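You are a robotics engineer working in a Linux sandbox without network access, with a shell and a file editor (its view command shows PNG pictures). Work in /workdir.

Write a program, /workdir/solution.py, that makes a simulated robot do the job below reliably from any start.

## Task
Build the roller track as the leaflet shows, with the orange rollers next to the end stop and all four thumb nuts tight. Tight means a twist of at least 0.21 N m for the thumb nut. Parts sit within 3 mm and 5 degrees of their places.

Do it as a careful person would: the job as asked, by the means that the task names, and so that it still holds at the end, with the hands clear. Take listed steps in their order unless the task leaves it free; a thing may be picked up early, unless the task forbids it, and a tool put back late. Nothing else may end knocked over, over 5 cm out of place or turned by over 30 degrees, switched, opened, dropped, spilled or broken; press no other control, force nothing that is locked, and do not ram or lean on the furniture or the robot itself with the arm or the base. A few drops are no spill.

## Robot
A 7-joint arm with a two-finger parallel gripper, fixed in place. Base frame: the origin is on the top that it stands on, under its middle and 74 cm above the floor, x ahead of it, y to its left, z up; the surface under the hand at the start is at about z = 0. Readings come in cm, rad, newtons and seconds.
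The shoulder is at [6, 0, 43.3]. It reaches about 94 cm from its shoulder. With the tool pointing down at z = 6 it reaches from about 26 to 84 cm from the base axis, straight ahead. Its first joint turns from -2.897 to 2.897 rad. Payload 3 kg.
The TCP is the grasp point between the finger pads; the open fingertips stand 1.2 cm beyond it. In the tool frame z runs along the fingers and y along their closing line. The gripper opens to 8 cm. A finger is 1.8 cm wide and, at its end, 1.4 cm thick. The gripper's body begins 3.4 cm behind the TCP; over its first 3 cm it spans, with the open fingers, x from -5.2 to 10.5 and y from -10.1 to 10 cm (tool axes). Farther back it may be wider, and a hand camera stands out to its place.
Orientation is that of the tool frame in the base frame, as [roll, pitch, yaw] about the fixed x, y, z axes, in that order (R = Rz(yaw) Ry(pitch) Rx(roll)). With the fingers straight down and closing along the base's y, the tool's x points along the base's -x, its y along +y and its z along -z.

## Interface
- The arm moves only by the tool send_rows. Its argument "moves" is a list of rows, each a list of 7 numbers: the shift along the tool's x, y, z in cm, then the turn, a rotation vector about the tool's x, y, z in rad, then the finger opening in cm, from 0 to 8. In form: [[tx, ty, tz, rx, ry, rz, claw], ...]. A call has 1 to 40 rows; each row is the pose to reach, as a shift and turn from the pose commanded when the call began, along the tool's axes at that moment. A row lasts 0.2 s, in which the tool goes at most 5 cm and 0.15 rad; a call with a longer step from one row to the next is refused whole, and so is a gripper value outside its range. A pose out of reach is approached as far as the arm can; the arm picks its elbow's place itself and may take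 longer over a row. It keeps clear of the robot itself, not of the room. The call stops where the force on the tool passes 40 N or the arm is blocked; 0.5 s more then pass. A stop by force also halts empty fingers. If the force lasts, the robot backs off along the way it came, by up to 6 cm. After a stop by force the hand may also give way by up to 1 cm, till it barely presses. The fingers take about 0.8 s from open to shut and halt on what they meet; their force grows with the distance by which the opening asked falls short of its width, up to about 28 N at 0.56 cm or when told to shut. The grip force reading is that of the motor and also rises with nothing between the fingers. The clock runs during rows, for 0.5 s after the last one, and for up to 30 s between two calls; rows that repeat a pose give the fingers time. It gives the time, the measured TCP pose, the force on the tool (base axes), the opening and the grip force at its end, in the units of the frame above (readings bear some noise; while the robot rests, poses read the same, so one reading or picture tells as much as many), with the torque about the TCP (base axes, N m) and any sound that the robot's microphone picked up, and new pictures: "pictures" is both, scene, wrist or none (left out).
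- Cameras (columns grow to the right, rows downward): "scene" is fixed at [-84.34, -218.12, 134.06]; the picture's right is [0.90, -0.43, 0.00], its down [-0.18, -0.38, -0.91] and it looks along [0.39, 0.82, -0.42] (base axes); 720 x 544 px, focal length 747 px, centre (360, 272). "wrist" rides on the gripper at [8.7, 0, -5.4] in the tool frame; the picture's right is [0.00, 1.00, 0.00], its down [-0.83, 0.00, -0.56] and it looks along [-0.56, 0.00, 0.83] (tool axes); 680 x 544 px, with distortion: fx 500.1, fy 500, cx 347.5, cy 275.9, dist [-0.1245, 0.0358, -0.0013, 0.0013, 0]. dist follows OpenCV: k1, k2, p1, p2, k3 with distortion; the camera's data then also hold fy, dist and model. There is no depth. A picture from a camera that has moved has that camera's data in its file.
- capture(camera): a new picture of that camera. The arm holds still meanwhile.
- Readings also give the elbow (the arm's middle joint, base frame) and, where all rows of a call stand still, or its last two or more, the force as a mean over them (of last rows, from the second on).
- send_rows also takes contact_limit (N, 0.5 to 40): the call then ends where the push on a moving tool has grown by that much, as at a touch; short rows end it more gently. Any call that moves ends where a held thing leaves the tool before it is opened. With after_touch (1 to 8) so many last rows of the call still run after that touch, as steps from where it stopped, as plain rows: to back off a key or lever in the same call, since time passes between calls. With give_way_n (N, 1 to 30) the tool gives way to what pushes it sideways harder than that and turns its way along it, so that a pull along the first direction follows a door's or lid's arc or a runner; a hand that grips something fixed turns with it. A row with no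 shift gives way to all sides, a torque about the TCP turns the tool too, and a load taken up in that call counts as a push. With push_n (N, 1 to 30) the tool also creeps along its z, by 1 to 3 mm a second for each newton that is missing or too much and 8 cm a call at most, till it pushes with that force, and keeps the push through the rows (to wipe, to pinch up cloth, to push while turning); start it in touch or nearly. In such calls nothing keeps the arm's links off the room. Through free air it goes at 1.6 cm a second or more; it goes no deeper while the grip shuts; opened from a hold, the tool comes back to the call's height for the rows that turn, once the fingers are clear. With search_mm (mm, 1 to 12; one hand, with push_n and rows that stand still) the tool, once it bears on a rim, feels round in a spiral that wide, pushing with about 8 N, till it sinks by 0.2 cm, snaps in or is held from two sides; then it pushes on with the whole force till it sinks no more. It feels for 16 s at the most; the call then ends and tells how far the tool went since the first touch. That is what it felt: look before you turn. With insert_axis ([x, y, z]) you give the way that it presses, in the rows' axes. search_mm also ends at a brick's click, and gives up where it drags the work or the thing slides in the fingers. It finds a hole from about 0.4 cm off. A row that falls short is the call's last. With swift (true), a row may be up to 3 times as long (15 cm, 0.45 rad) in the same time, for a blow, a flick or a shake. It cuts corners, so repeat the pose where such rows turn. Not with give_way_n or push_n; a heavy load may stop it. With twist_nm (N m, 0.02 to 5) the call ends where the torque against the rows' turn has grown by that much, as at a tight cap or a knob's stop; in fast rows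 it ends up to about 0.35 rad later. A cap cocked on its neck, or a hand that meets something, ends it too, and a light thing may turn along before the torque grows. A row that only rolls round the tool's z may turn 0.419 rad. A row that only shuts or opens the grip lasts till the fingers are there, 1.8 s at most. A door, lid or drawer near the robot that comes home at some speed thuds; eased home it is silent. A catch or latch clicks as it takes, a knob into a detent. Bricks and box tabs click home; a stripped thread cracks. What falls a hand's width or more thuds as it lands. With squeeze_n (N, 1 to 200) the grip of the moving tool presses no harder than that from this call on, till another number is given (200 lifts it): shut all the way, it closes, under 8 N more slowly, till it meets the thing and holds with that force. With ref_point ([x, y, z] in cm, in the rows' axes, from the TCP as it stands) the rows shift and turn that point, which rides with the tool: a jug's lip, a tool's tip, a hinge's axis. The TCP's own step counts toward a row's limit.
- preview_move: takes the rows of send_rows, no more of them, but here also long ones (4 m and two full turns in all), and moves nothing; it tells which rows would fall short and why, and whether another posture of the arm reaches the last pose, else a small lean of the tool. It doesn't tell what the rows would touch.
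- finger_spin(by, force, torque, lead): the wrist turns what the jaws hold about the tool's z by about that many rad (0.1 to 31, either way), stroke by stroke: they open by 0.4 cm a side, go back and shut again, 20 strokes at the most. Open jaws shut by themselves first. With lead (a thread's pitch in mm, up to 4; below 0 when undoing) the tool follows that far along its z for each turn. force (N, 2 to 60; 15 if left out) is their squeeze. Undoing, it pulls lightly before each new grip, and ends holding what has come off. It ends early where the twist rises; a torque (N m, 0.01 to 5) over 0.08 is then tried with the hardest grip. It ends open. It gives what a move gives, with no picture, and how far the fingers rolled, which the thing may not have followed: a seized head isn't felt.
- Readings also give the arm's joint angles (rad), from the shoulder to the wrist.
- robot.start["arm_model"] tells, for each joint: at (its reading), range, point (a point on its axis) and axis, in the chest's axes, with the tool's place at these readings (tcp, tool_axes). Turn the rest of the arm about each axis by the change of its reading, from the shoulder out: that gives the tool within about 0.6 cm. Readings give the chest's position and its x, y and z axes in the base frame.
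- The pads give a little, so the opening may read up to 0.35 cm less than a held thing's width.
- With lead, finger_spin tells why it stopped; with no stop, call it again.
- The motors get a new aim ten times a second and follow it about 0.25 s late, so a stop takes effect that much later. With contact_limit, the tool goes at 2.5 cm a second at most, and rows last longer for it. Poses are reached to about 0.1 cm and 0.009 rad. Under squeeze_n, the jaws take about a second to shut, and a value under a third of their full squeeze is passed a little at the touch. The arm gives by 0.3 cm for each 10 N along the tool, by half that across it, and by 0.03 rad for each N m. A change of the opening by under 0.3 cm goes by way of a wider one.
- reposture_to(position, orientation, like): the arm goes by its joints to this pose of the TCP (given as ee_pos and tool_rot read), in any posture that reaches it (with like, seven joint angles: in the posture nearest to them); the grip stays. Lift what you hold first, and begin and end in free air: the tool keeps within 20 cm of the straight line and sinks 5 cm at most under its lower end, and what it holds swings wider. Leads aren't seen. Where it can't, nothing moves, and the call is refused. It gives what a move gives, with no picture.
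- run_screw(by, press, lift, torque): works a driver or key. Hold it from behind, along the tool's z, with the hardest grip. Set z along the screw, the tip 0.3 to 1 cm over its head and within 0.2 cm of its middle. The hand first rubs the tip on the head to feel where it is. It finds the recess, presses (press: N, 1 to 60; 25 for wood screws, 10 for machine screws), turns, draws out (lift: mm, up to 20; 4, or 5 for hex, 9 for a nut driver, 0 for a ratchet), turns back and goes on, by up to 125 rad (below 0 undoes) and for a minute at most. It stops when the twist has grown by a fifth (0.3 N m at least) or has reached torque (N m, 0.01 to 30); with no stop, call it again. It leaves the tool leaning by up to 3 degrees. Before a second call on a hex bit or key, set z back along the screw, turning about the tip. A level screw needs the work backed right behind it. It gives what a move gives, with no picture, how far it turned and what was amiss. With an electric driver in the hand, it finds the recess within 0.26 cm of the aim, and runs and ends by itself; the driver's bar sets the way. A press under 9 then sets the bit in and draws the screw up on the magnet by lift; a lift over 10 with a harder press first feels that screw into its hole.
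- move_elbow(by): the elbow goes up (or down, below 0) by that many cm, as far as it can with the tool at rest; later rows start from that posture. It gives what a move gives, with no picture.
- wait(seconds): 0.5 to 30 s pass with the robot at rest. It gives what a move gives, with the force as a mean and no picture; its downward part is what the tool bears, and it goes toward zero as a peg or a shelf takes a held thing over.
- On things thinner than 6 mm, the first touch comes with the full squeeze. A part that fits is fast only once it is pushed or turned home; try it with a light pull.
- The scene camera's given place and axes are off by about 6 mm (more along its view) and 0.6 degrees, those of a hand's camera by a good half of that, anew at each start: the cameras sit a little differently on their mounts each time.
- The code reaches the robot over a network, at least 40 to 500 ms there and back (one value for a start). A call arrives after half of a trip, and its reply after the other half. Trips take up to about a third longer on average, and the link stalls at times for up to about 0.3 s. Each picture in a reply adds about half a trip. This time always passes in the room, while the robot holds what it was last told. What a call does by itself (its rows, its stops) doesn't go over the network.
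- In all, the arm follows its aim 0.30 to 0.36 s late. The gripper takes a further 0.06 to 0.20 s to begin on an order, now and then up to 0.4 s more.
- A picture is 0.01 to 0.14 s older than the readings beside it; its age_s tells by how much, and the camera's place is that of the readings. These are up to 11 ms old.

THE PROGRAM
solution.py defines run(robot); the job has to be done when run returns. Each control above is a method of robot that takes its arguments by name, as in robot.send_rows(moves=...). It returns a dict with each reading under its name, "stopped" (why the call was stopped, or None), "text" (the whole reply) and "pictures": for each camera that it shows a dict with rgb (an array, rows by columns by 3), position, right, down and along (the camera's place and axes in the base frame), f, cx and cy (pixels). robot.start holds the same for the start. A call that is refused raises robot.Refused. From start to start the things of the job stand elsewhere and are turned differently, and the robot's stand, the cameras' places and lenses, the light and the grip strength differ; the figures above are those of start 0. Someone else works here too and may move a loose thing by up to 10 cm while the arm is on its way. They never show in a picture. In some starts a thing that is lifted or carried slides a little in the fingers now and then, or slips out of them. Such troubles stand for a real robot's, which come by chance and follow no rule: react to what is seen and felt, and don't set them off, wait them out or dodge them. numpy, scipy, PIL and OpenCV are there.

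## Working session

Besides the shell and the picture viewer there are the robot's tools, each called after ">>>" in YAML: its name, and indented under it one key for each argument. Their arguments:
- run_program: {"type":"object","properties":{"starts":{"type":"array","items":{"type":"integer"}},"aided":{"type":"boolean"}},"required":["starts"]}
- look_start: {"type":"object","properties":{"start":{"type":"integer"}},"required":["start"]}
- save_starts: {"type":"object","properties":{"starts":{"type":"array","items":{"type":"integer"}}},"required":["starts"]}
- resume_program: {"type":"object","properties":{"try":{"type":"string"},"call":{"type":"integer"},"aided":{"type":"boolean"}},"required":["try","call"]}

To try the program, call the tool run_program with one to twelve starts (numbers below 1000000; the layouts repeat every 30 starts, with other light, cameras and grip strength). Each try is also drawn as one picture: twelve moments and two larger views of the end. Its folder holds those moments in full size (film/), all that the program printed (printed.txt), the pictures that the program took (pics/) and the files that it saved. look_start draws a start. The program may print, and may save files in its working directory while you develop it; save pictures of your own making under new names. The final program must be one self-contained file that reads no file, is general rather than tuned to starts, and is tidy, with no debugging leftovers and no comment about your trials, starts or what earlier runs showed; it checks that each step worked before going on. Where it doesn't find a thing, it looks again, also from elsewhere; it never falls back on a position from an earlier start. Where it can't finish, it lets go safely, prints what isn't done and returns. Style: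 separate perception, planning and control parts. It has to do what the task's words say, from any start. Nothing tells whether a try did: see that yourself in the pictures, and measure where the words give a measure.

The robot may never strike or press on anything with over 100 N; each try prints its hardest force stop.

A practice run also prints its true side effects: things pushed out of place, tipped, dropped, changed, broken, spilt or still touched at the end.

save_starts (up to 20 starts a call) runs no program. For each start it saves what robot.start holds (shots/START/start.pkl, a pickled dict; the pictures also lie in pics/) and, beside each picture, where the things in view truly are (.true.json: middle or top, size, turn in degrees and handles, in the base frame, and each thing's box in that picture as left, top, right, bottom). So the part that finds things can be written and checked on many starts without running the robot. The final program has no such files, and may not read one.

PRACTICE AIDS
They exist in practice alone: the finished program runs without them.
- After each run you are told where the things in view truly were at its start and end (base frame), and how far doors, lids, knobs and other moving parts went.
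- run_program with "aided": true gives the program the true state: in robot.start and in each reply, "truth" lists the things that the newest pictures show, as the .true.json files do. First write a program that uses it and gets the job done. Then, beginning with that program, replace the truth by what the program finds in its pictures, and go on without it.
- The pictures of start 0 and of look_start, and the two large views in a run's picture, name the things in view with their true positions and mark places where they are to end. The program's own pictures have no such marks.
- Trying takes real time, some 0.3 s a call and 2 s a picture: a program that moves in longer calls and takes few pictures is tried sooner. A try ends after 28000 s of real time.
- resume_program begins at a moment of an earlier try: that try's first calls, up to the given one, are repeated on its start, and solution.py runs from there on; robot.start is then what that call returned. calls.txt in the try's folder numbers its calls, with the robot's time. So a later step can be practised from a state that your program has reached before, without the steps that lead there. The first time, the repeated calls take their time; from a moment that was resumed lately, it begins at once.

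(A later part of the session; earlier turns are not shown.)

```bash
cd /workdir; wc -l src/*.py; cat src/00_head.py src/10_parts.py
```

```text
  116 src/00_head.py
  203 src/10_parts.py
  256 src/20_view.py
  188 src/25_find.py
   97 src/28_bench.py
   92 src/30_kin.py
  165 src/35_route.py
  271 src/40_plan.py
  168 src/50_arm.py
  142 src/55_scout.py
  318 src/60_job.py
 2016 total
"""Builds the roller track shown on the leaflet.

Order of work: seven steel rollers, two orange rollers, the end stop, the two
guide bars, the four thumb nuts.

Lengths are in cm, angles in rad, poses are 4 x 4 matrices. Once the blue frame
is found, all poses are given in track coordinates: the origin is on the table
under the frame's middle, x runs across the track away from the robot, y along
the track and z up.
"""
import copy
import itertools
from contextlib import suppress
from dataclasses import dataclass, field

import cv2
import numpy as np
from scipy import ndimage
from scipy.spatial.transform import Rotation


class Trouble(Exception):
    """A step did not work out."""


# =============================================================================
# Geometry
# =============================================================================

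def turn(x=0.0, y=0.0, z=0.0):
    """The pose that turns by this rotation vector."""
    pose = np.eye(4)
    pose[:3, :3] = cv2.Rodrigues(np.array([x, y, z], float))[0]
    return pose


def shift(x=0.0, y=0.0, z=0.0):
    pose = np.eye(4)
    pose[:3, 3] = x, y, z
    return pose


def nudge(step):
    """The pose of six numbers: a shift, then a rotation vector."""
    return shift(*step[:3]) @ turn(*step[3:])


def inverse(pose):
    result = np.eye(4)
    result[:3, :3] = pose[:3, :3].T
    result[:3, 3] = -pose[:3, :3].T @ pose[:3, 3]
    return result


def apply(pose, points):
    return np.asarray(points, float) @ pose[:3, :3].T + pose[:3, 3]


def step_between(first, second):
    """Shift and rotation vector from one pose to another, in the first one's axes."""
    relative = inverse(first) @ second
    return np.r_[relative[:3, 3], Rotation.from_matrix(relative[:3, :3]).as_rotvec()]


def is_small(step, length, angle):
    return np.linalg.norm(step[:3]) < length and np.linalg.norm(step[3:]) < angle


def distance(first, second):
    return float(np.linalg.norm(first[:3, 3] - second[:3, 3]))


def heading(pose):
    """Direction of a pose's x axis, seen from above."""
    return float(np.arctan2(pose[1, 0], pose[0, 0]))


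def level(x, y, z, yaw=0.0):
    return shift(x, y, z) @ turn(z=yaw)


def pointing_down(x, y, z, yaw):
    """Tool pose with the fingers down and the camera on the side given by yaw."""
    return level(x, y, z, yaw) @ turn(x=np.pi)


def raised(pose, height):
    return shift(z=height) @ pose


def straight_path(first, second, stride=1.5, swing=0.08):
    """Poses along the straight way between two poses, the last one included."""
    step = step_between(first, second)
    count = int(np.ceil(max(np.linalg.norm(step[:3]) / stride, np.linalg.norm(step[3:]) / swing, 1)))
    return [first @ nudge(step * k / count) for k in range(1, count + 1)]


def box(centre, size, rounding=0.0):
    """A box as (pose, half sizes of its core, radius of its rounding)."""
    return shift(*centre), np.array(size, float) / 2 - rounding, rounding


def span(xs, ys, zs, rounding=0.0):
    """A box given by its extent along each axis."""
    extents = np.array([xs, ys, zs], float)
    return box(extents.mean(1), np.abs(extents[:, 1] - extents[:, 0]), rounding)


def placed(pose, boxes):
    return [(pose @ own, half, rounding) for own, half, rounding in boxes]


def corners(solid):
    pose, half, rounding = solid
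    return apply(pose, np.array(list(itertools.product((-1, 1), repeat=3))) * (half + rounding))


# =============================================================================
# The parts: their sizes, their outlines and the room they take
# =============================================================================

CUES = ("blue", "yellow", "red", "orange", "seam", "steel", "black", "light", "any")

RAIL_LENGTH, RAIL_INNER, RAIL_OUTER, RAIL_TOP = 47.0, 7.2, 9.8, 5.0
NOTCHES = 4.6 * np.arange(-4, 5)
ROLLER_SEAT = 4.25
SLOT, SLOT_FLOOR = 21.7, 2.0
STUD_ACROSS, STUD_ALONG, STUD_TOP = 8.7, 16.1, 7.8
ROLLER_RADIUS, ROLLER_BODY, ROLLER_CAPS, ROLLER_LENGTH = 1.4, 13.2, 13.96, 16.6
CAP_RADIUS = 1.35
STOP_SIZE = (16.6, 0.6, 7.5)
BAR_SIZE = (40.0, 2.2, 1.8)
NUT_RADIUS, NUT_HEIGHT, NUT_HEAD, THREAD_PITCH = 1.4, 1.6, 1.1, 0.1
LEAFLET_WIDTH, LEAFLET_HEIGHT, LEAFLET_RUN, LEAFLET_DEPTH = 42.0, 26.5, 15.3, 19.6

UP = np.array([0.0, 0.0, 1.0])
NOTHING = np.zeros(3)


def edge(start, end, outward, faces, cue, spacing):
    """Samples along an edge; they show where just one of the two faces is in sight.

    Each sample is a row: point, tangent, outward direction, the faces' normals, cue, rounding.
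    """
    length = np.linalg.norm(end - start)
    count = max(1, round(length / spacing))
    return [[*(start + (end - start) * (k + 0.5) / count), *((end - start) / length),
             *outward, *faces[0], *faces[1], CUES.index(cue), 0.0] for k in range(count)]


def polygon_sides(points, height):
    """Start, end and outward normal of each side of a counter-clockwise polygon."""
    points = np.c_[points, np.full(len(points), height)]
    for start, end in zip(points, np.roll(points, -1, 0)):
        normal = np.cross(end - start, UP)
        yield start, end, normal / np.linalg.norm(normal)


def prism_outline(points, low, high, cue, spacing, bottom=True):
    sides = list(polygon_sides(points, low))
    rise, rows = UP * (high - low), []
    for (start, end, normal), (_, _, before) in zip(sides, sides[-1:] + sides):
        rows += edge(start + rise, end + rise, normal + UP, (normal, UP), cue, spacing)
        rows += edge(start, start + rise, normal + before, (normal, before), cue, spacing / 2)
        if bottom:
            rows += edge(start, end, normal - UP, (normal, -UP), cue, spacing)
    return np.array(rows)


def rim_outline(points, height, cue, spacing, hole=False):
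    """The border of an upward face, or of a hole in it."""
    return np.array([row for start, end, normal in polygon_sides(points, height)
                     for row in edge(start, end, -normal if hole else normal, (UP, NOTHING), cue, spacing)])


def moved_outline(pose, outline):
    result = outline.copy()
    result[:, :15] = (outline[:, :15].reshape(-1, 3) @ pose[:3, :3].T).reshape(-1, 15)
    result[:, :3] += pose[:3, 3]
    return result


def circle(radius, count=24, x=0.0):
    angles = 2 * np.pi * np.arange(count) / count
    return np.c_[x + radius * np.cos(angles), radius * np.sin(angles)]


def rectangle(length, width):
    return np.array([[1, -1], [1, 1], [-1, 1], [-1, -1]]) * [length / 2, width / 2]


def box_outline(solid, cue, spacing):
    pose, half, rounding = solid
    outline = prism_outline(rectangle(*(2 * half[:2])), -half[2], half[2], cue, spacing)
    outline[:, 16] = rounding
    return moved_outline(pose, outline)


@dataclass(frozen=True, eq=False)
class Kind:
    """A kind of part. Its own x axis is its long one, its origin its middle."""
    name: str
    outline: np.ndarray
    solids: list
    width: float = 0.0
    height: float = 0.0
    symmetry: int = 2

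    def from_close_by(self, origin=np.eye(4)):
        """This kind with its own axes at the given pose, and with any contrast taken for a grey edge."""
        outline = moved_outline(origin, self.outline)
        outline[outline[:, 15] >= CUES.index("steel"), 15] = CUES.index("any")
        return Kind(self.name, outline, placed(origin, self.solids))


@dataclass(eq=False)
class Thing:
    kind: Kind
    pose: np.ndarray
    support: float = 1.0

    @property
    def solids(self):
        return placed(self.pose, self.kind.solids)

    @property
    def place(self):
        return self.pose[:3, 3]

    def meets(self, other):
        """Whether the middle of this thing lies in the other one, so that both cannot be real."""
        local = apply(inverse(other.pose), self.place)
        return bool((np.abs(local) < np.abs(other.kind.outline[:, :3]).max(0) + 0.4 * min(self.kind.width, self.kind.height)).all())


def frame_kind():
    def rails(top):
        return [span((side * RAIL_INNER, side * RAIL_OUTER), (-RAIL_LENGTH / 2, RAIL_LENGTH / 2), (0, top))
                for side in (-1, 1)]

    bevel = 0.08
    ties = [span((-RAIL_INNER, RAIL_INNER), (side * 16, side * 19), (0, 0.55)) for side in (-1, 1)]
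    outline = np.vstack([box_outline(solid, "blue", 0.7) for solid in rails(RAIL_TOP - bevel) + ties])
    return Kind("frame", outline, rails(RAIL_TOP) + ties)


def roller_kind(name, cue):
    """Each half of a roller shows the flanks of its body, a black cap, and the seam between them."""
    sides = list(polygon_sides(circle(ROLLER_RADIUS, 36), 0.0))
    body = UP * ROLLER_BODY / 2
    rows = list(prism_outline(circle(CAP_RADIUS, 36), ROLLER_BODY / 2, ROLLER_CAPS / 2, "black", 0.2, bottom=False))
    for (start, end, normal), (_, _, before) in zip(sides, sides[-1:] + sides):
        rows += edge(start, start + 0.95 * body, normal + before, (normal, before), cue, 0.5)
        rows += edge(start + body, end + body, -UP, (normal, NOTHING), "seam", 0.25)
    outline = [moved_outline(turn(y=side * np.pi / 2), np.array(rows)) for side in (-1, 1)]
    # The solid is a little slim, as a finger may brush a roller in its cradle.
    solids = [box(NOTHING, (ROLLER_CAPS + 1.2, 2.4, 2 * ROLLER_RADIUS), 1.15), box(NOTHING, (ROLLER_LENGTH, 0.8, 0.8), 0.3)]
    return Kind(name, np.vstack(outline), solids, 2 * ROLLER_RADIUS, 2 * ROLLER_RADIUS)


def bar_kind():
    solid = box(NOTHING, BAR_SIZE, 0.07)
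    holes = [rim_outline(circle(0.42, 20, side * STUD_ALONG), BAR_SIZE[2] / 2, "light", 1.0, hole=True)
             for side in (-1, 1)]
    return Kind("guide bar", np.vstack([box_outline(solid, "yellow", 0.4), *holes]), [solid], *BAR_SIZE[1:])


def nut_kind():
    """Only the head makes the outline; it hides the narrow collar under it."""
    outline = [prism_outline(circle(NUT_RADIUS - 0.03), NUT_HEIGHT / 2 - NUT_HEAD, NUT_HEIGHT / 2, "black", 0.4),
               rim_outline(circle(0.35, 16), NUT_HEIGHT / 2, "light", 1.0, hole=True)]
    solid = box(NOTHING, (2 * NUT_RADIUS, 2 * NUT_RADIUS, NUT_HEIGHT), 0.7)
    return Kind("thumb nut", np.vstack(outline), [solid], 2 * NUT_RADIUS - 0.1, NUT_HEIGHT, 12)


def leaflet_kind():
    """The leaflet's origin is the middle of its front foot; its face leans back along x.

    Its two sides make the outline, as the foot lies in the frame's shadow.
    """
    slant = np.hypot(LEAFLET_HEIGHT, LEAFLET_RUN)
    face = shift(LEAFLET_RUN / 2, 0, LEAFLET_HEIGHT / 2) @ turn(y=-np.arctan2(LEAFLET_HEIGHT, LEAFLET_RUN))
    border = rim_outline(rectangle(0.9 * slant, LEAFLET_WIDTH), 0.0, "steel", 0.5)
    outline = moved_outline(face, border[np.abs(border[:, 7]) > 0.5])
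    solids = [*placed(face, [span((-slant / 2, slant / 2), (-LEAFLET_WIDTH / 2, LEAFLET_WIDTH / 2), (-4, 0))]),
              span((LEAFLET_RUN, LEAFLET_DEPTH), (-LEAFLET_WIDTH / 2, LEAFLET_WIDTH / 2), (0, LEAFLET_HEIGHT - 2))]
    return Kind("leaflet", outline, solids)


FRAME, BAR, NUT, LEAFLET = frame_kind(), bar_kind(), nut_kind(), leaflet_kind()
STEEL_ROLLER, ORANGE_ROLLER = roller_kind("steel roller", "steel"), roller_kind("orange roller", "orange")
STOP = Kind("end stop", box_outline(box(NOTHING, STOP_SIZE, 0.14), "red", 0.25), [box(NOTHING, STOP_SIZE)], *STOP_SIZE[1:])
ROLLERS = (STEEL_ROLLER, ORANGE_ROLLER)

STUDS = [box((x, y, (RAIL_TOP + STUD_TOP) / 2), (0.6, 0.6, STUD_TOP - RAIL_TOP), 0.25)
         for x in (-STUD_ACROSS, STUD_ACROSS) for y in (-STUD_ALONG, STUD_ALONG)]

# What a roller and the stop are delivered in, relative to the table under their middle.
CRADLE = [span((-8.6, 8.6), (-2.2, 2.2), (0, 0.5)), *[span((side * 7.2, side * 8.6), (-2.2, 2.2), (0, 2.9)) for side in (-1, 1)]]
HOLDER = [span((-5.7, 5.7), (-1.8, 1.8), (0, 3.0))]

# The robot's own shape: the stand in base axes, the hand in tool axes.
STAND = [span((-30, 14.7), (-13, 21.6), (7, 10)), box((0, 0, 0), (22, 22, 28), 10.0),
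         span((-15, 15.8), (-11, 11), (10, 50), 8.0)]
PALM = [span((-2.0, 2.0), (-10.15, 10.15), (-3.4, -12.6)), span((-2.5, 2.5), (-10.15, 10.15), (-4.2, -12.6)),
        span((-3.2, 3.2), (-10.15, 10.15), (-6.0, -12.6)), span((-5.2, 0), (-2.6, 2.6), (-4.4, -9.0)),
        span((3, 10.6), (-2.0, 2.0), (-5.0, -10.5)), span((-6.0, 6.0), (-6.0, 6.0), (-9, -29), 4.0)]
FINGERTIP = 1.2


def fingers(opening):
    return [solid for side in (-1, 1) for solid in (
        span((-0.9, 0.9), (side * opening / 2, side * (opening / 2 + 1.4)), (-0.7, FINGERTIP), 0.1),
        span((-1.0, 1.0), (side * (opening / 2 + 0.3), side * (opening / 2 + 1.9)), (-1.6, -0.7), 0.4),
        span((-1.05, 1.05), (side * opening / 2, side * (opening / 2 + 2.7)), (-3.4, -1.5), 0.4))]


def hand(opening):
    return PALM + fingers(opening)
```

```bash
cd /workdir; cat src/60_job.py
```

```text
# =============================================================================
# Control: handling the parts
# =============================================================================

TIGHT_ENOUGH = 0.31  # N m; well over the 0.21 that is asked for
TURNING_HEIGHT = RAIL_TOP + BAR.height + FINGERTIP + 0.35
TRIAL_OFFSETS = ((0, 0), (0, 0), (0.13, 0), (-0.13, 0), (0, 0.12), (0, -0.12))


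class Lost(Trouble):
    """A part is not where it was thought to be."""

    def __init__(self, thing):
        super().__init__(f"the {thing.kind.name} is not where it was")
        self.thing = thing


class Hands:
    """Takes, sets down, drags and turns single parts."""

    def __init__(self, arm, scout, bench):
        self.arm, self.scout, self.bench = arm, scout, bench
        self.held, self.origin = np.eye(4), None

    @property
    def part(self):
        """The pose of the held part."""
        return self.arm.pose @ self.held

    def _go(self, goal, opening, then):
        if not self.scout.go(goal, opening, then):
            raise OutOfReach(goal)

    def _correction(self, thing):
        """How a part lies now against how it was thought to, by a look from close by."""
        before = thing.pose
        if not self.scout.look_again(thing):
            raise Lost(thing)
        if not is_small(step_between(before, thing.pose), 0.7, 0.06):
            raise Trouble(f"the {thing.kind.name} has moved")
        return thing.pose @ inverse(before)

    def _look_at_held(self):
        self.held = self.scout.look_at_held(self.arm.load, self.held)

    def take(self, transfer):
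        arm, thing = self.arm, transfer.thing
        self._go(transfer.hover, transfer.grip.opening, [transfer.grip.pose, *transfer.lift])
        correction = self._correction(thing)
        grip = correction @ transfer.grip.pose
        arm.settle(grip @ shift(z=-(FINGERTIP + thing.kind.height / 2 + 0.4)))
        arm.creep(straight_path(arm.aim, grip, 0.35), 8.0)
        if distance(arm.pose, grip) > 0.4:
            raise OutOfReach(transfer.grip.pose)
        if not arm.grip(thing.kind):
            arm.open_to(transfer.grip.opening)
            raise Lost(thing)
        self.held = in_hand(arm.pose, thing.pose)
        self.origin = Seat("place it came from", thing.kind, self.part, transfer.lift[0][2, 3] - grip[2, 3], False)
        self.bench.loose.remove(thing)
        for corner in transfer.lift:
            arm.move(correction @ corner)
        self._look_at_held()

    def carry(self, seat):
        """Brings the held part to just above a seat, and returns the pose that it is to have there."""
        for goal in itertools.islice(self.scout.planner().goals(seat, self.held), 6):
            if self.scout.travel(lambda planner: planner.carry(seat, goal, self.held, planner.joints, planner.pose)):
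                return goal
        raise Trouble(f"there is no clear way for the {seat.kind.name}")

    def _line_up(self, seat, goal, clearance):
        self._look_at_held()
        self.arm.settle(raised(goal, seat.entry + clearance) @ inverse(self.held))

    def _lower(self, seat, goal):
        """Lowers the held part until it bears, and tells whether it is down.

        A bar sways about the stud next to the hand on the way, so that its other hole finds its stud too.
        """
        poses = straight_path(self.arm.aim, raised(goal, -0.3) @ inverse(self.held), 0.13)
        if seat.kind is BAR and seat.built_in:
            stud = min((goal @ shift(side * STUD_ALONG) for side in (-1, 1)), key=lambda pose: distance(pose, poses[0]))
            poses[3:19] = [stud @ turn(z=0.008 * np.sin(k * np.pi / 4)) @ inverse(stud) @ pose
                           for k, pose in enumerate(poses[3:19], 1)][:max(0, len(poses) - 6)]
        self.arm.creep(poses, 5.0)
        return self.part[2, 3] < goal[2, 3] + 0.25

    def insert(self, seat, goal):
        """Lowers the held part onto its seat; where it catches, it is eased to and fro, then tried afresh."""
        arm = self.arm
        for offset in TRIAL_OFFSETS:
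            self._line_up(seat, goal @ shift(*offset), 0.5)
            if not self._lower(seat, goal @ shift(*offset)):
                arm.rub([shift(*(0.18 * side * goal[:3, axis])) @ arm.aim for axis in (1, 0) for side in (-1, 1, 0)], 3.5, 0.08)
                if self.part[2, 3] < goal[2, 3] + seat.entry - 0.5:
                    self._lower(seat, level(*self.part[:2, 3], goal[2, 3], heading(goal)))
            self._look_at_held()
            if seat.holds(self.part):
                return
            arm.move(raised(arm.aim, seat.entry + 0.6))
        raise Trouble(f"the {seat.kind.name} does not go onto its seat")

    def bring(self, transfer):
        """Takes a part and sets it on a seat, where it is noted and still held."""
        seat = transfer.seat
        self.take(transfer)
        goal = self.carry(seat)
        if seat.kind is NUT and seat.built_in:
            self.start_nut(seat, goal)
        else:
            self.insert(seat, goal)
        thing, self.origin = Thing(seat.kind, goal), None
        self.bench.add(thing)
        return thing

    def let_go(self):
        arm = self.arm
        arm.open_to(release_opening(arm.load) if arm.load else max(arm.opening, min(arm.gap + 0.5, 8.0)))
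        arm.retreat(6.0)

    def _put_back(self):
        goal = self.carry(self.origin)
        with suppress(Trouble):
            self._look_at_held()
        self.arm.settle(raised(goal, self.origin.entry + 0.5) @ inverse(self.held))
        self._lower(self.origin, goal)

    def _put_down(self):
        self.arm.creep(straight_path(self.arm.aim, raised(self.arm.aim, FINGERTIP - self.arm.aim[2, 3]), 0.3), 4.0)

    def free(self):
        """Puts a carried part back where it came from or, failing that, down where it is; then draws back."""
        for way in (self._put_back, self._put_down):
            with suppress(Trouble):
                if self.arm.load and self.origin:
                    way()
                break
        self.let_go()

    def start_nut(self, seat, goal):
        """Sets the held nut on its stud and turns it, until a light pull shows that the thread has taken."""
        arm = self.arm
        for _ in range(4):
            self._line_up(seat, goal, 0.4)
            arm.feel_for_hole()
            if self.part[2, 3] < goal[2, 3] + seat.entry - 0.22:
                axis = shift(*self.part[:3, 3])
                arm.through([axis @ turn(z=-angle) @ inverse(axis) @ arm.aim
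                             for angle in np.linspace(0, FIRST_TURN, 19)[1:]], push_n=3.0)
                if arm.creep(straight_path(arm.aim, raised(arm.aim, 0.6), 0.06), 7.0):
                    return
            arm.move(raised(goal, seat.entry + 1.0) @ inverse(self.held))
        raise Trouble("the thumb nut does not go onto its stud")

    def _regrip_nut(self, seat):
        """Turns the open hand back as far as it can go and grips the nut; returns the idle twist and the stroke."""
        arm, opening = self.arm, release_opening(NUT)
        arm.open_to(opening)
        arm.move(pointing_down(*seat.pose[:2, 3], TURNING_HEIGHT, heading(arm.aim)))
        back = self.scout.planner().stroke(arm.aim, hand(opening), -LONGEST_STROKE)
        if back:
            arm.roll(back)
        arm.settle(pointing_down(*seat.pose[:2, 3], TURNING_HEIGHT, heading(arm.aim)))
        idle = arm.twist
        if not arm.grip(NUT):
            raise Trouble("the thumb nut is not on its stud")
        return idle, self.scout.planner().stroke(arm.aim, hand(opening), LONGEST_STROKE)

    def tighten_nut(self, seat, nut):
        """Runs a nut down stroke by stroke, then tightens it in small steps until the twist is enough."""
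        arm, turned = self.arm, 0.0
        if not arm.load:
            poses = [pointing_down(*nut.place[:2], TURNING_HEIGHT, yaw) for yaw in np.pi * np.array([1.0, 0.5, 1.5, 0.0])]
            if not any(self.scout.go(raised(pose, 3.0), release_opening(NUT), [pose]) for pose in poses):
                raise Trouble("the hand cannot get at the thumb nut")
        while turned < 2.5 * 2 * np.pi * seat.entry / THREAD_PITCH:
            idle, stroke = self._regrip_nut(seat)
            if stroke < 0.5:
                raise Trouble("the hand has no room to turn the thumb nut")
            turned += stroke
            arm.roll(stroke - 0.3, THREAD_PITCH, twist_nm=0.2)
            for _ in range(10):
                if arm.twist - idle < 0.1:
                    break
                if arm.twist - idle > TIGHT_ENOUGH:
                    arm.rest()
                    if arm.twist - idle > TIGHT_ENOUGH - 0.03:
                        return
                arm.roll(0.09)
        raise Trouble("the thumb nut does not get tight")

    def drag(self, drag):
        """Draws a part over the table, and notes where it should be then."""
        arm, thing = self.arm, drag.thing
        self._go(drag.hover, 0.0, [drag.touch, drag.end])
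        correction = self._correction(thing)
        touch, step = correction @ drag.touch, drag.end[:3, 3] - drag.touch[:3, 3]
        try:
            arm.settle(touch @ shift(z=-0.7))
        except OutOfReach as trouble:
            raise OutOfReach(drag.touch) from trouble
        if not arm.creep(straight_path(arm.aim, touch @ shift(z=0.6), 0.12), 5.0):
            raise Lost(thing)
        arm.rub([shift(*step) @ arm.aim], 9.0, 0.6)
        thing.pose = shift(*step) @ thing.pose
        arm.retreat(4.0)

    def push_leaflet(self):
        """Slides the leaflet back a little, where it leaves no room for the hand over the far rail."""
        push = self.scout.planner().leaflet_push()
        if push:
            self._go(push[0], 8.0, push[1:])
        self.bench.leaflet_pushed = True
        if push:
            self.arm.creep(straight_path(*push, 0.25), 15.0)
            self.arm.move(push[0])
            self.scout.find_leaflet()


# =============================================================================
# The job
# =============================================================================

TRIES = 12  # for each seat


class Job:
    def __init__(self, robot):
        self.bench = Bench(Calibration())
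        self.arm = Arm(robot, self.bench.calibration)
        self.scout = Scout(self.arm, Kinematics(robot.start), self.bench)
        self.hands = Hands(self.arm, self.scout, self.bench)

    def build(self):
        """Fills the seats in their order, and looks over the work before it is covered and at the end."""
        self.scout.survey()
        tries = dict.fromkeys(self.bench.seats, TRIES)
        for kinds in ((*ROLLERS, STOP), (*ROLLERS, STOP, BAR, NUT)):
            while seats := [seat for seat in self.bench.open_seats() if seat.kind in kinds]:
                tries[seats[0]] -= 1
                if tries[seats[0]] < 0:
                    raise Trouble(f"the {seats[0].name} could not be fitted")
                self._try(seats[0])
                if seats[-1] in self.bench.built:
                    self._reopen(self.scout.inspect())

    def _try(self, seat):
        """Takes one step towards filling a seat, and sets things right after trouble."""
        try:
            self._advance(seat)
        except Trouble as trouble:
            print(f"Trouble with the {seat.name}: {trouble}.")
            if isinstance(trouble, OutOfReach):
                self.bench.out_of_reach.append(trouble.pose)
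            if isinstance(trouble, Lost):
                self.bench.loose.remove(trouble.thing)
            self.hands.free()
            self.scout.search(trouble.thing.place if isinstance(trouble, Lost) else self.hands.part[:3, 3])
            if isinstance(trouble, Slipped):
                self._reopen(self.scout.inspect())

    def _reopen(self, seats):
        """Takes parts that do not sit right for loose ones again, and looks how they lie."""
        for seat in seats:
            print(f"The {seat.name} does not sit right.")
            del self.bench.built[seat]
        for seat in seats:
            self.scout.search(seat.pose[:3, 3])

    def _advance(self, seat):
        """Does the next thing that a seat needs: fits a part, or first brings one to where it can be taken."""
        bench, hands, planner = self.bench, self.hands, self.scout.planner()
        things = bench.of_kind(seat.kind)
        if not things:
            raise Trouble(f"no {seat.kind.name} is to be seen")
        if seat.kind is BAR and not bench.leaflet_pushed:
            return hands.push_leaflet()
        for thing in filter(seat.has_caught, things):
            return self._finish(seat, thing)
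        buried = [nut for nut in bench.of_kind(NUT) if seat.kind in ROLLERS and in_frame(nut.place)]
        strays = [thing for thing in things if in_frame(thing.place)]
        transfer = (planner.to_parking(buried) or planner.transfer(strays, [seat]) or planner.transfer(things, [seat])
                    or planner.to_parking(things if seat.kind is NUT else []))
        if transfer:
            thing = hands.bring(transfer)
            return self._finish(seat, thing) if transfer.seat is seat else hands.let_go()
        drag = planner.drag(things, [seat]) if seat.kind in (BAR, NUT) else None
        if drag is None:
            bench.out_of_reach.clear()
            raise Trouble(f"the hand cannot get at a {seat.kind.name}")
        hands.drag(drag)
        bench.loose.remove(drag.thing)
        return self.scout.search(drag.thing.place)

    def _finish(self, seat, thing):
        """Tightens a part on its seat if it is a nut, lets go of it and checks how it sits."""
        if seat.kind is NUT:
            self.hands.tighten_nut(seat, thing)
        self.hands.let_go()
        self.bench.loose.remove(thing)
        self.bench.built[seat] = thing
        self.bench.out_of_reach.clear()
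        if not self.scout.confirms(seat, [self.arm.look()]):
            self._reopen([seat])


def run(robot):
    job = Job(robot)
    try:
        job.build()
    except Trouble as trouble:
        undone = ", ".join(seat.name for seat in job.bench.open_seats()) or "the whole track"
        print(f"Stopped, as {trouble}. Not done: {undone}.")
    else:
        print("The roller track is built.")
```

```bash
cd /workdir; cat src/40_plan.py
```

```text
# =============================================================================
# Planning: views, grips and pushes
# =============================================================================

CAMERA_PITCH = 0.598
LEAFLET_BACK, LEAFLET_TRAVEL = 13.7, 4.3
FIRST_TURN, LONGEST_STROKE = 2.5, 5.1


def aimed(turned, target, range_, mount):
    """The tool pose, turned like this, that has a target in the middle of the picture."""
    camera = turned @ mount
    return shift(*(target - range_ * camera[:3, 2] - camera[:3, 3])) @ turned


def viewpoints(target, range_, mount, base, yaws=(np.pi, 0.0, np.pi / 2, -np.pi / 2)):
    """Tool poses that put a target in the middle of the picture, the steepest views first."""
    outward = np.subtract(target, base[:3, 3]) * [1, 1, 0]
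    axis = np.cross(outward / np.linalg.norm(outward), UP)
    for slant, yaw in itertools.product((0.0, 0.25, 0.5, -0.25), yaws):
        yield aimed(turn(*(slant * axis)) @ pointing_down(0, 0, 0, yaw) @ turn(y=CAMERA_PITCH), target, range_, mount)


@dataclass
class Grip:
    """The tool's pose on a part, the opening on the way there, and how little it is liked."""
    pose: np.ndarray
    opening: float
    cost: float


def grip_on(thing, offset, height, yaw, pitch=0.0, roll=0.0):
    return thing.pose @ pointing_down(offset, 0, height, yaw) @ turn(y=pitch) @ turn(x=roll)


def roller_grips(roller):
    """Beside a close neighbour the opening is narrow, and the hand a little higher and aside."""
    return [Grip(grip_on(roller, 0, max(height, 1.6 + 2.5 * abs(roll) - roller.place[2]), yaw, roll=roll) @ shift(y=aside),
                 opening, 3 * abs(roll) + height + 0.1 * (opening < 4))
            for yaw in (np.pi, 0) for roll in (0, -0.12, 0.12, -0.25, 0.25, -0.4, 0.4) for height in (0.1, 0.35)
            for opening, aside in ((4.6, 0), (3.1, 0), (3.1, -0.1), (3.1, 0.1))]


def stop_grips(stop):
    return [Grip(grip_on(stop, 1.5 * np.cos(yaw), height, yaw), 2.6, height) for yaw in (np.pi, 0) for height in (1.1, 2.0)]


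def bar_grips(bar):
    """The grip is off the middle, with the nearer hole in the camera's sight."""
    return [Grip(grip_on(bar, offset * np.cos(yaw), height, yaw, roll=roll), opening,
                 0.1 * abs(offset - 11.5) + 0.7 * (height - 0.7) + 3 * abs(roll) + 0.2 * (4.2 - opening))
            for offset in (11.5, 10, 13) for height in (0.7, 1.0, 1.25) for yaw in (np.pi, 0)
            for roll in (0, -0.07, 0.07, -0.13, 0.13) for opening in (4.2, 3.0)]


def nut_grips(nut):
    """The pads take the nut between them, with the fingertips just above its lower face."""
    grips = []
    for yaw, pitch, height in itertools.product(np.radians(np.arange(0, 360, 15)),
                                                (0, -0.25, 0.25, -0.5, 0.5, -0.8, 0.8), (-0.5, -0.1)):
        tips = 0.5 * np.cos(pitch) + 0.9 * abs(np.sin(pitch))
        pose = grip_on(nut, 0, height + tips, yaw, pitch) @ shift(z=0.5 - FINGERTIP)
        grips += [Grip(pose, opening, 3 * abs(pitch) + height + 0.2 * (5 - opening)) for opening in (5.0, 3.5)]
    return grips


GRIPS = {STEEL_ROLLER: roller_grips, ORANGE_ROLLER: roller_grips, STOP: stop_grips, BAR: bar_grips, NUT: nut_grips}


def in_hand(tool, pose):
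    """A part's pose in the tool's axes once the pads have centred it and squared it up."""
    held = inverse(tool) @ pose
    across = np.array([0.0, np.copysign(1.0, held[1, 1]), 0.0])
    up = held[:3, 2] * [1, 0, 1]
    up /= np.linalg.norm(up)
    held[:3, :3] = np.c_[np.cross(across, up), across, up]
    held[1, 3] = 0.0
    return held


def release_opening(kind):
    return kind.width + (0.45 if kind in ROLLERS else 0.9)


@dataclass
class Transfer:
    """How a part gets from where it lies to a seat."""
    thing: Thing
    grip: Grip
    hover: np.ndarray
    lift: list
    seat: Seat


@dataclass
class Drag:
    """How a part is drawn over the table by the tips of the shut fingers."""
    thing: Thing
    hover: np.ndarray
    touch: np.ndarray
    end: np.ndarray


class Planner:
    """Plans from the arm's present posture, on the bench as it is known."""

    def __init__(self, kinematics, bench, joints, pose):
        self.kinematics, self.bench, self.joints, self.pose = kinematics, bench, joints, pose

    def router(self, solids, without=None):
        return Router(self.kinematics, Space(self.bench.obstacles(without)), solids, self.bench.out_of_reach)

    def route(self, goal, solids, then=()):
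        return self.router(solids).route(self.joints, self.pose, goal, then)

    def grips(self, thing, margin=TIGHT, standing_for=None):
        """The grips on a part that touch nothing else, the best first."""
        space, result = Space(self.bench.obstacles(standing_for or thing)), []
        grips = GRIPS[thing.kind](thing)
        for opening in {grip.opening for grip in grips}:
            chosen = [grip for grip in grips if grip.opening == opening]
            poses = [grip.pose for grip in chosen]
            fits = Space(thing.solids).room(poses, PALM) > TIGHT
            rooms = np.minimum(space.room(poses, PALM), space.room([raised(pose, 0.3) for pose in poses], fingers(opening)))
            fits &= space.room(poses, fingers(opening)) > TIGHT
            for grip, room in zip(itertools.compress(chosen, fits), rooms[fits]):
                if room > margin:
                    grip.cost += max(0.0, 0.6 - room) + 0.03 * np.linalg.norm(step_between(self.pose, grip.pose)[3:])
                    result.append(grip)
        return sorted(result, key=lambda grip: grip.cost)

    def goals(self, seat, held, without=None):
        """The poses of a held part on its seat that leave room for the hand and that the arm reaches."""
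        space, solids = Space(self.bench.obstacles(without)), hand(release_opening(seat.kind))
        poses = [seat.pose @ turn(z=2 * np.pi * k / seat.kind.symmetry) for k in range(seat.kind.symmetry)]
        for pose in sorted(poses, key=lambda pose: np.linalg.norm(step_between(self.pose, pose @ inverse(held))[3:])):
            tool = pose @ inverse(held)
            if seat.built_in and tool[2, 2] > -0.98:
                return
            if (space.room([raised(tool, rise) for rise in (0.1, 1, 2, 3, 4)], solids).min() > TIGHT
                    and self.kinematics.postures(tool, self.joints)):
                yield pose

    def carry(self, seat, goal, held, joints, start, without=None):
        """The route of a held part to just above its seat."""
        tool = goal @ inverse(held)
        above = raised(tool, seat.entry + 0.9)
        then = [tool, tool @ turn(z=FIRST_TURN)] if seat.kind is NUT and seat.built_in else [tool]
        solids = hand(seat.kind.width) + placed(held, seat.kind.solids)
        return self.router(solids, without).route(joints, start, above, then)

    def transfer(self, things, seats):
        """The best way to bring one of the parts to one of the seats, or None."""
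        options = sorted(((thing, grip) for thing in things for grip in self.grips(thing)), key=lambda pair: pair[1].cost)
        failures = 0
        for thing, grip in options:
            held = in_hand(grip.pose, thing.pose)
            targets = list(itertools.islice(((seat, goal) for seat in seats for goal in self.goals(seat, held, thing)), 6))
            if not targets or not self.kinematics.postures(grip.pose, self.joints):
                continue
            lift = self._lift(thing, grip, held)
            arrival = lift and self._approach(grip.pose, hand(grip.opening), lift, thing)
            for seat, goal in targets if arrival else []:
                if self.carry(seat, goal, held, arrival[1], lift[-1], thing):
                    return Transfer(thing, grip, arrival[0], lift, seat)
            failures += bool(lift)
            if failures > 40:
                break
        return None

    def _lift(self, thing, grip, held):
        """Corners that take a part up and, where something is above it, out from under that."""
        router = self.router(hand(thing.kind.width) + placed(held, thing.kind.solids), thing)
        free = raised(grip.pose, 3.2 if thing.kind is STOP else 1.2)
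        outward = self.kinematics.base[:3, 0]
        for aside in [NOTHING, -4 * grip.pose[:3, 2], *(amount * outward for amount in (2, 4, 7))]:
            corners = [shift(*aside) @ free, shift(*(aside + 7 * UP)) @ free]
            if router.clear(free, corners, TIGHT):
                return [free, corners[0], raised(corners[0], 2.0)]
        return None

    def _approach(self, touch, solids, then, thing):
        """A pose to look from before the hand goes down, and the posture at the end of then; or None."""
        for rise in (8.0, 5.5):
            hover = touch @ shift(z=-rise)
            if self.router(solids, thing).clear(hover, [touch], TIGHT):
                router = self.router(solids)
                route = router.route(self.joints, self.pose, hover, [touch, *then])
                if route:
                    return hover, router.follow(route.joints, hover, [touch, *then])
        return None

    def _can_be_taken(self, thing, standing_for, seats):
        """Whether a part that lay like this would have a comfortable grip."""
        for grip in self.grips(thing, 0.35, standing_for)[:12]:
            held = in_hand(grip.pose, thing.pose)
            if (any(True for seat in seats for _ in self.goals(seat, held, standing_for))
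                    and all(self.kinematics.postures(grip.pose @ shift(z=-rise), self.joints) for rise in (0, 5.5))):
                return True
        return False

    def _parking(self, nut):
        """Free places on the table, past the ends of the bars, where a nut is easy to take."""
        poses = [level(x, side * y, LOOKS[NUT].usual_height) for x in (-14, -17, -20) for side in (-1, 1) for y in range(26, 50, 3)]
        rooms = Space(self.bench.obstacles(nut)).room([raised(pose, 3.2) for pose in poses], [box(NOTHING, (2, 2, 0))])
        others = Space(self.bench.parts(nut) + self.bench.fixtures).room(poses, [box(NOTHING, (5, 5, 1), 0.5)])
        reaches = np.linalg.norm([pose[:2, 3] - apply(self.kinematics.base, self.kinematics.points[0])[:2] for pose in poses], axis=1)
        free = itertools.compress(poses, (rooms > 2.9) & (others > 1.5) & (reaches > 36) & (reaches < 68))
        return [Seat("parking place", NUT, pose, 0.3, built_in=False)
                for pose in sorted(free, key=lambda pose: distance(pose, nut.pose))[:4]]

    def to_parking(self, nuts):
        """The way to bring one of the nuts to a parking place, or None."""
        return next(filter(None, (self.transfer([nut], self._parking(nut)) for nut in nuts)), None)

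    def drag(self, things, seats):
        """The shortest drag after which one of the parts can be taken, or None."""
        steps = [np.array([x, y, 0.0]) for x in (0, -1, 1, -2, 2, -3, 3, -4.5, 4.5, -6, 6, 8) for y in range(-18, 19, 3) if x or y]
        for step, thing in itertools.product(sorted(steps, key=np.linalg.norm), things):
            moved = Thing(thing.kind, shift(*step) @ thing.pose)
            way = [raised(pose, 0.35) for pose in straight_path(thing.pose, moved.pose)]
            rooms = Space(self.bench.obstacles(thing)).room([raised(thing.pose, 0.35), *way], thing.kind.solids)
            if rooms.min() >= min(rooms[0] - 0.02, 0.3) and self._can_be_taken(moved, thing, seats):
                drag = self._press(thing, step)
                if drag:
                    return drag
        return None

    def _press(self, thing, step):
        """Where and how the fingertips can press on a part for the whole of a drag."""
        offsets = (0, -4, 4, -8, 8, -11, 11, -14, 14, -18, 18) if thing.kind is BAR else (0,)
        options = []
        for offset, yaw, pitch in itertools.product(offsets, np.arange(8) * np.pi / 4, (0, -0.3, 0.3, -0.55, 0.55)):
            edge_of_tips = shift(0.9 * np.sign(pitch), 0, -FINGERTIP)
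            touch = grip_on(thing, offset, thing.kind.height / 2, yaw, pitch) @ edge_of_tips
            options.append((0.05 * abs(offset) + 2 * abs(pitch), touch))
        poses = np.array([touch for _, touch in options])
        space = Space(self.bench.obstacles(thing))
        rooms = np.min([space.room(shift(*(share * step)) @ poses, hand(0.0)) for share in np.linspace(0, 1, 6)], 0)
        rooms = np.minimum(rooms, Space(thing.solids).room(poses, PALM))
        for _, touch in sorted(itertools.compress(options, rooms > 0.4), key=lambda option: option[0])[:30]:
            end = shift(*step) @ touch
            arrival = self._approach(touch, hand(0.0), [end, end @ shift(z=-4)], thing)
            if arrival:
                return Drag(thing, arrival[0], touch, end)
        return None

    def leaflet_push(self):
        """Tool poses before and after a push with both fingertips that leaves room for the hand on the far rail."""
        leaflet = self.bench.leaflet
        skew = abs(np.sin(heading(leaflet.pose)))
        if leaflet.place[0] - STUD_ALONG * skew > LEAFLET_BACK - 0.4:
            return None
        height = 7.2
        touch = (level(leaflet.place[0] + height * LEAFLET_RUN / LEAFLET_HEIGHT, leaflet.place[1], height)
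                 @ pointing_down(0, 0, 0, np.pi) @ turn(y=-0.35) @ shift(0.9, 0, -FINGERTIP))
        travel = np.clip(LEAFLET_BACK + 0.3 - leaflet.place[0], 0.5, LEAFLET_TRAVEL)
        return shift(x=-1.5) @ touch, shift(x=travel) @ touch

    def stroke(self, pose, solids, most):
        """How far the tool can roll from a pose, up to the given angle in its direction."""
        router, joints, angle = self.router(solids), self.joints, 0.0
        while abs(angle) < abs(most):
            here, angle = pose @ turn(z=angle), angle + np.copysign(0.3, most)
            there = pose @ turn(z=angle)
            joints = router.follow(joints, here, [there]) if router.clear(here, [there], TIGHT) else None
            if joints is None or self.kinematics.slack(joints) < min(0.15, self.kinematics.slack(self.joints) - 0.03):
                return angle - np.copysign(0.3, most)
        return angle
```

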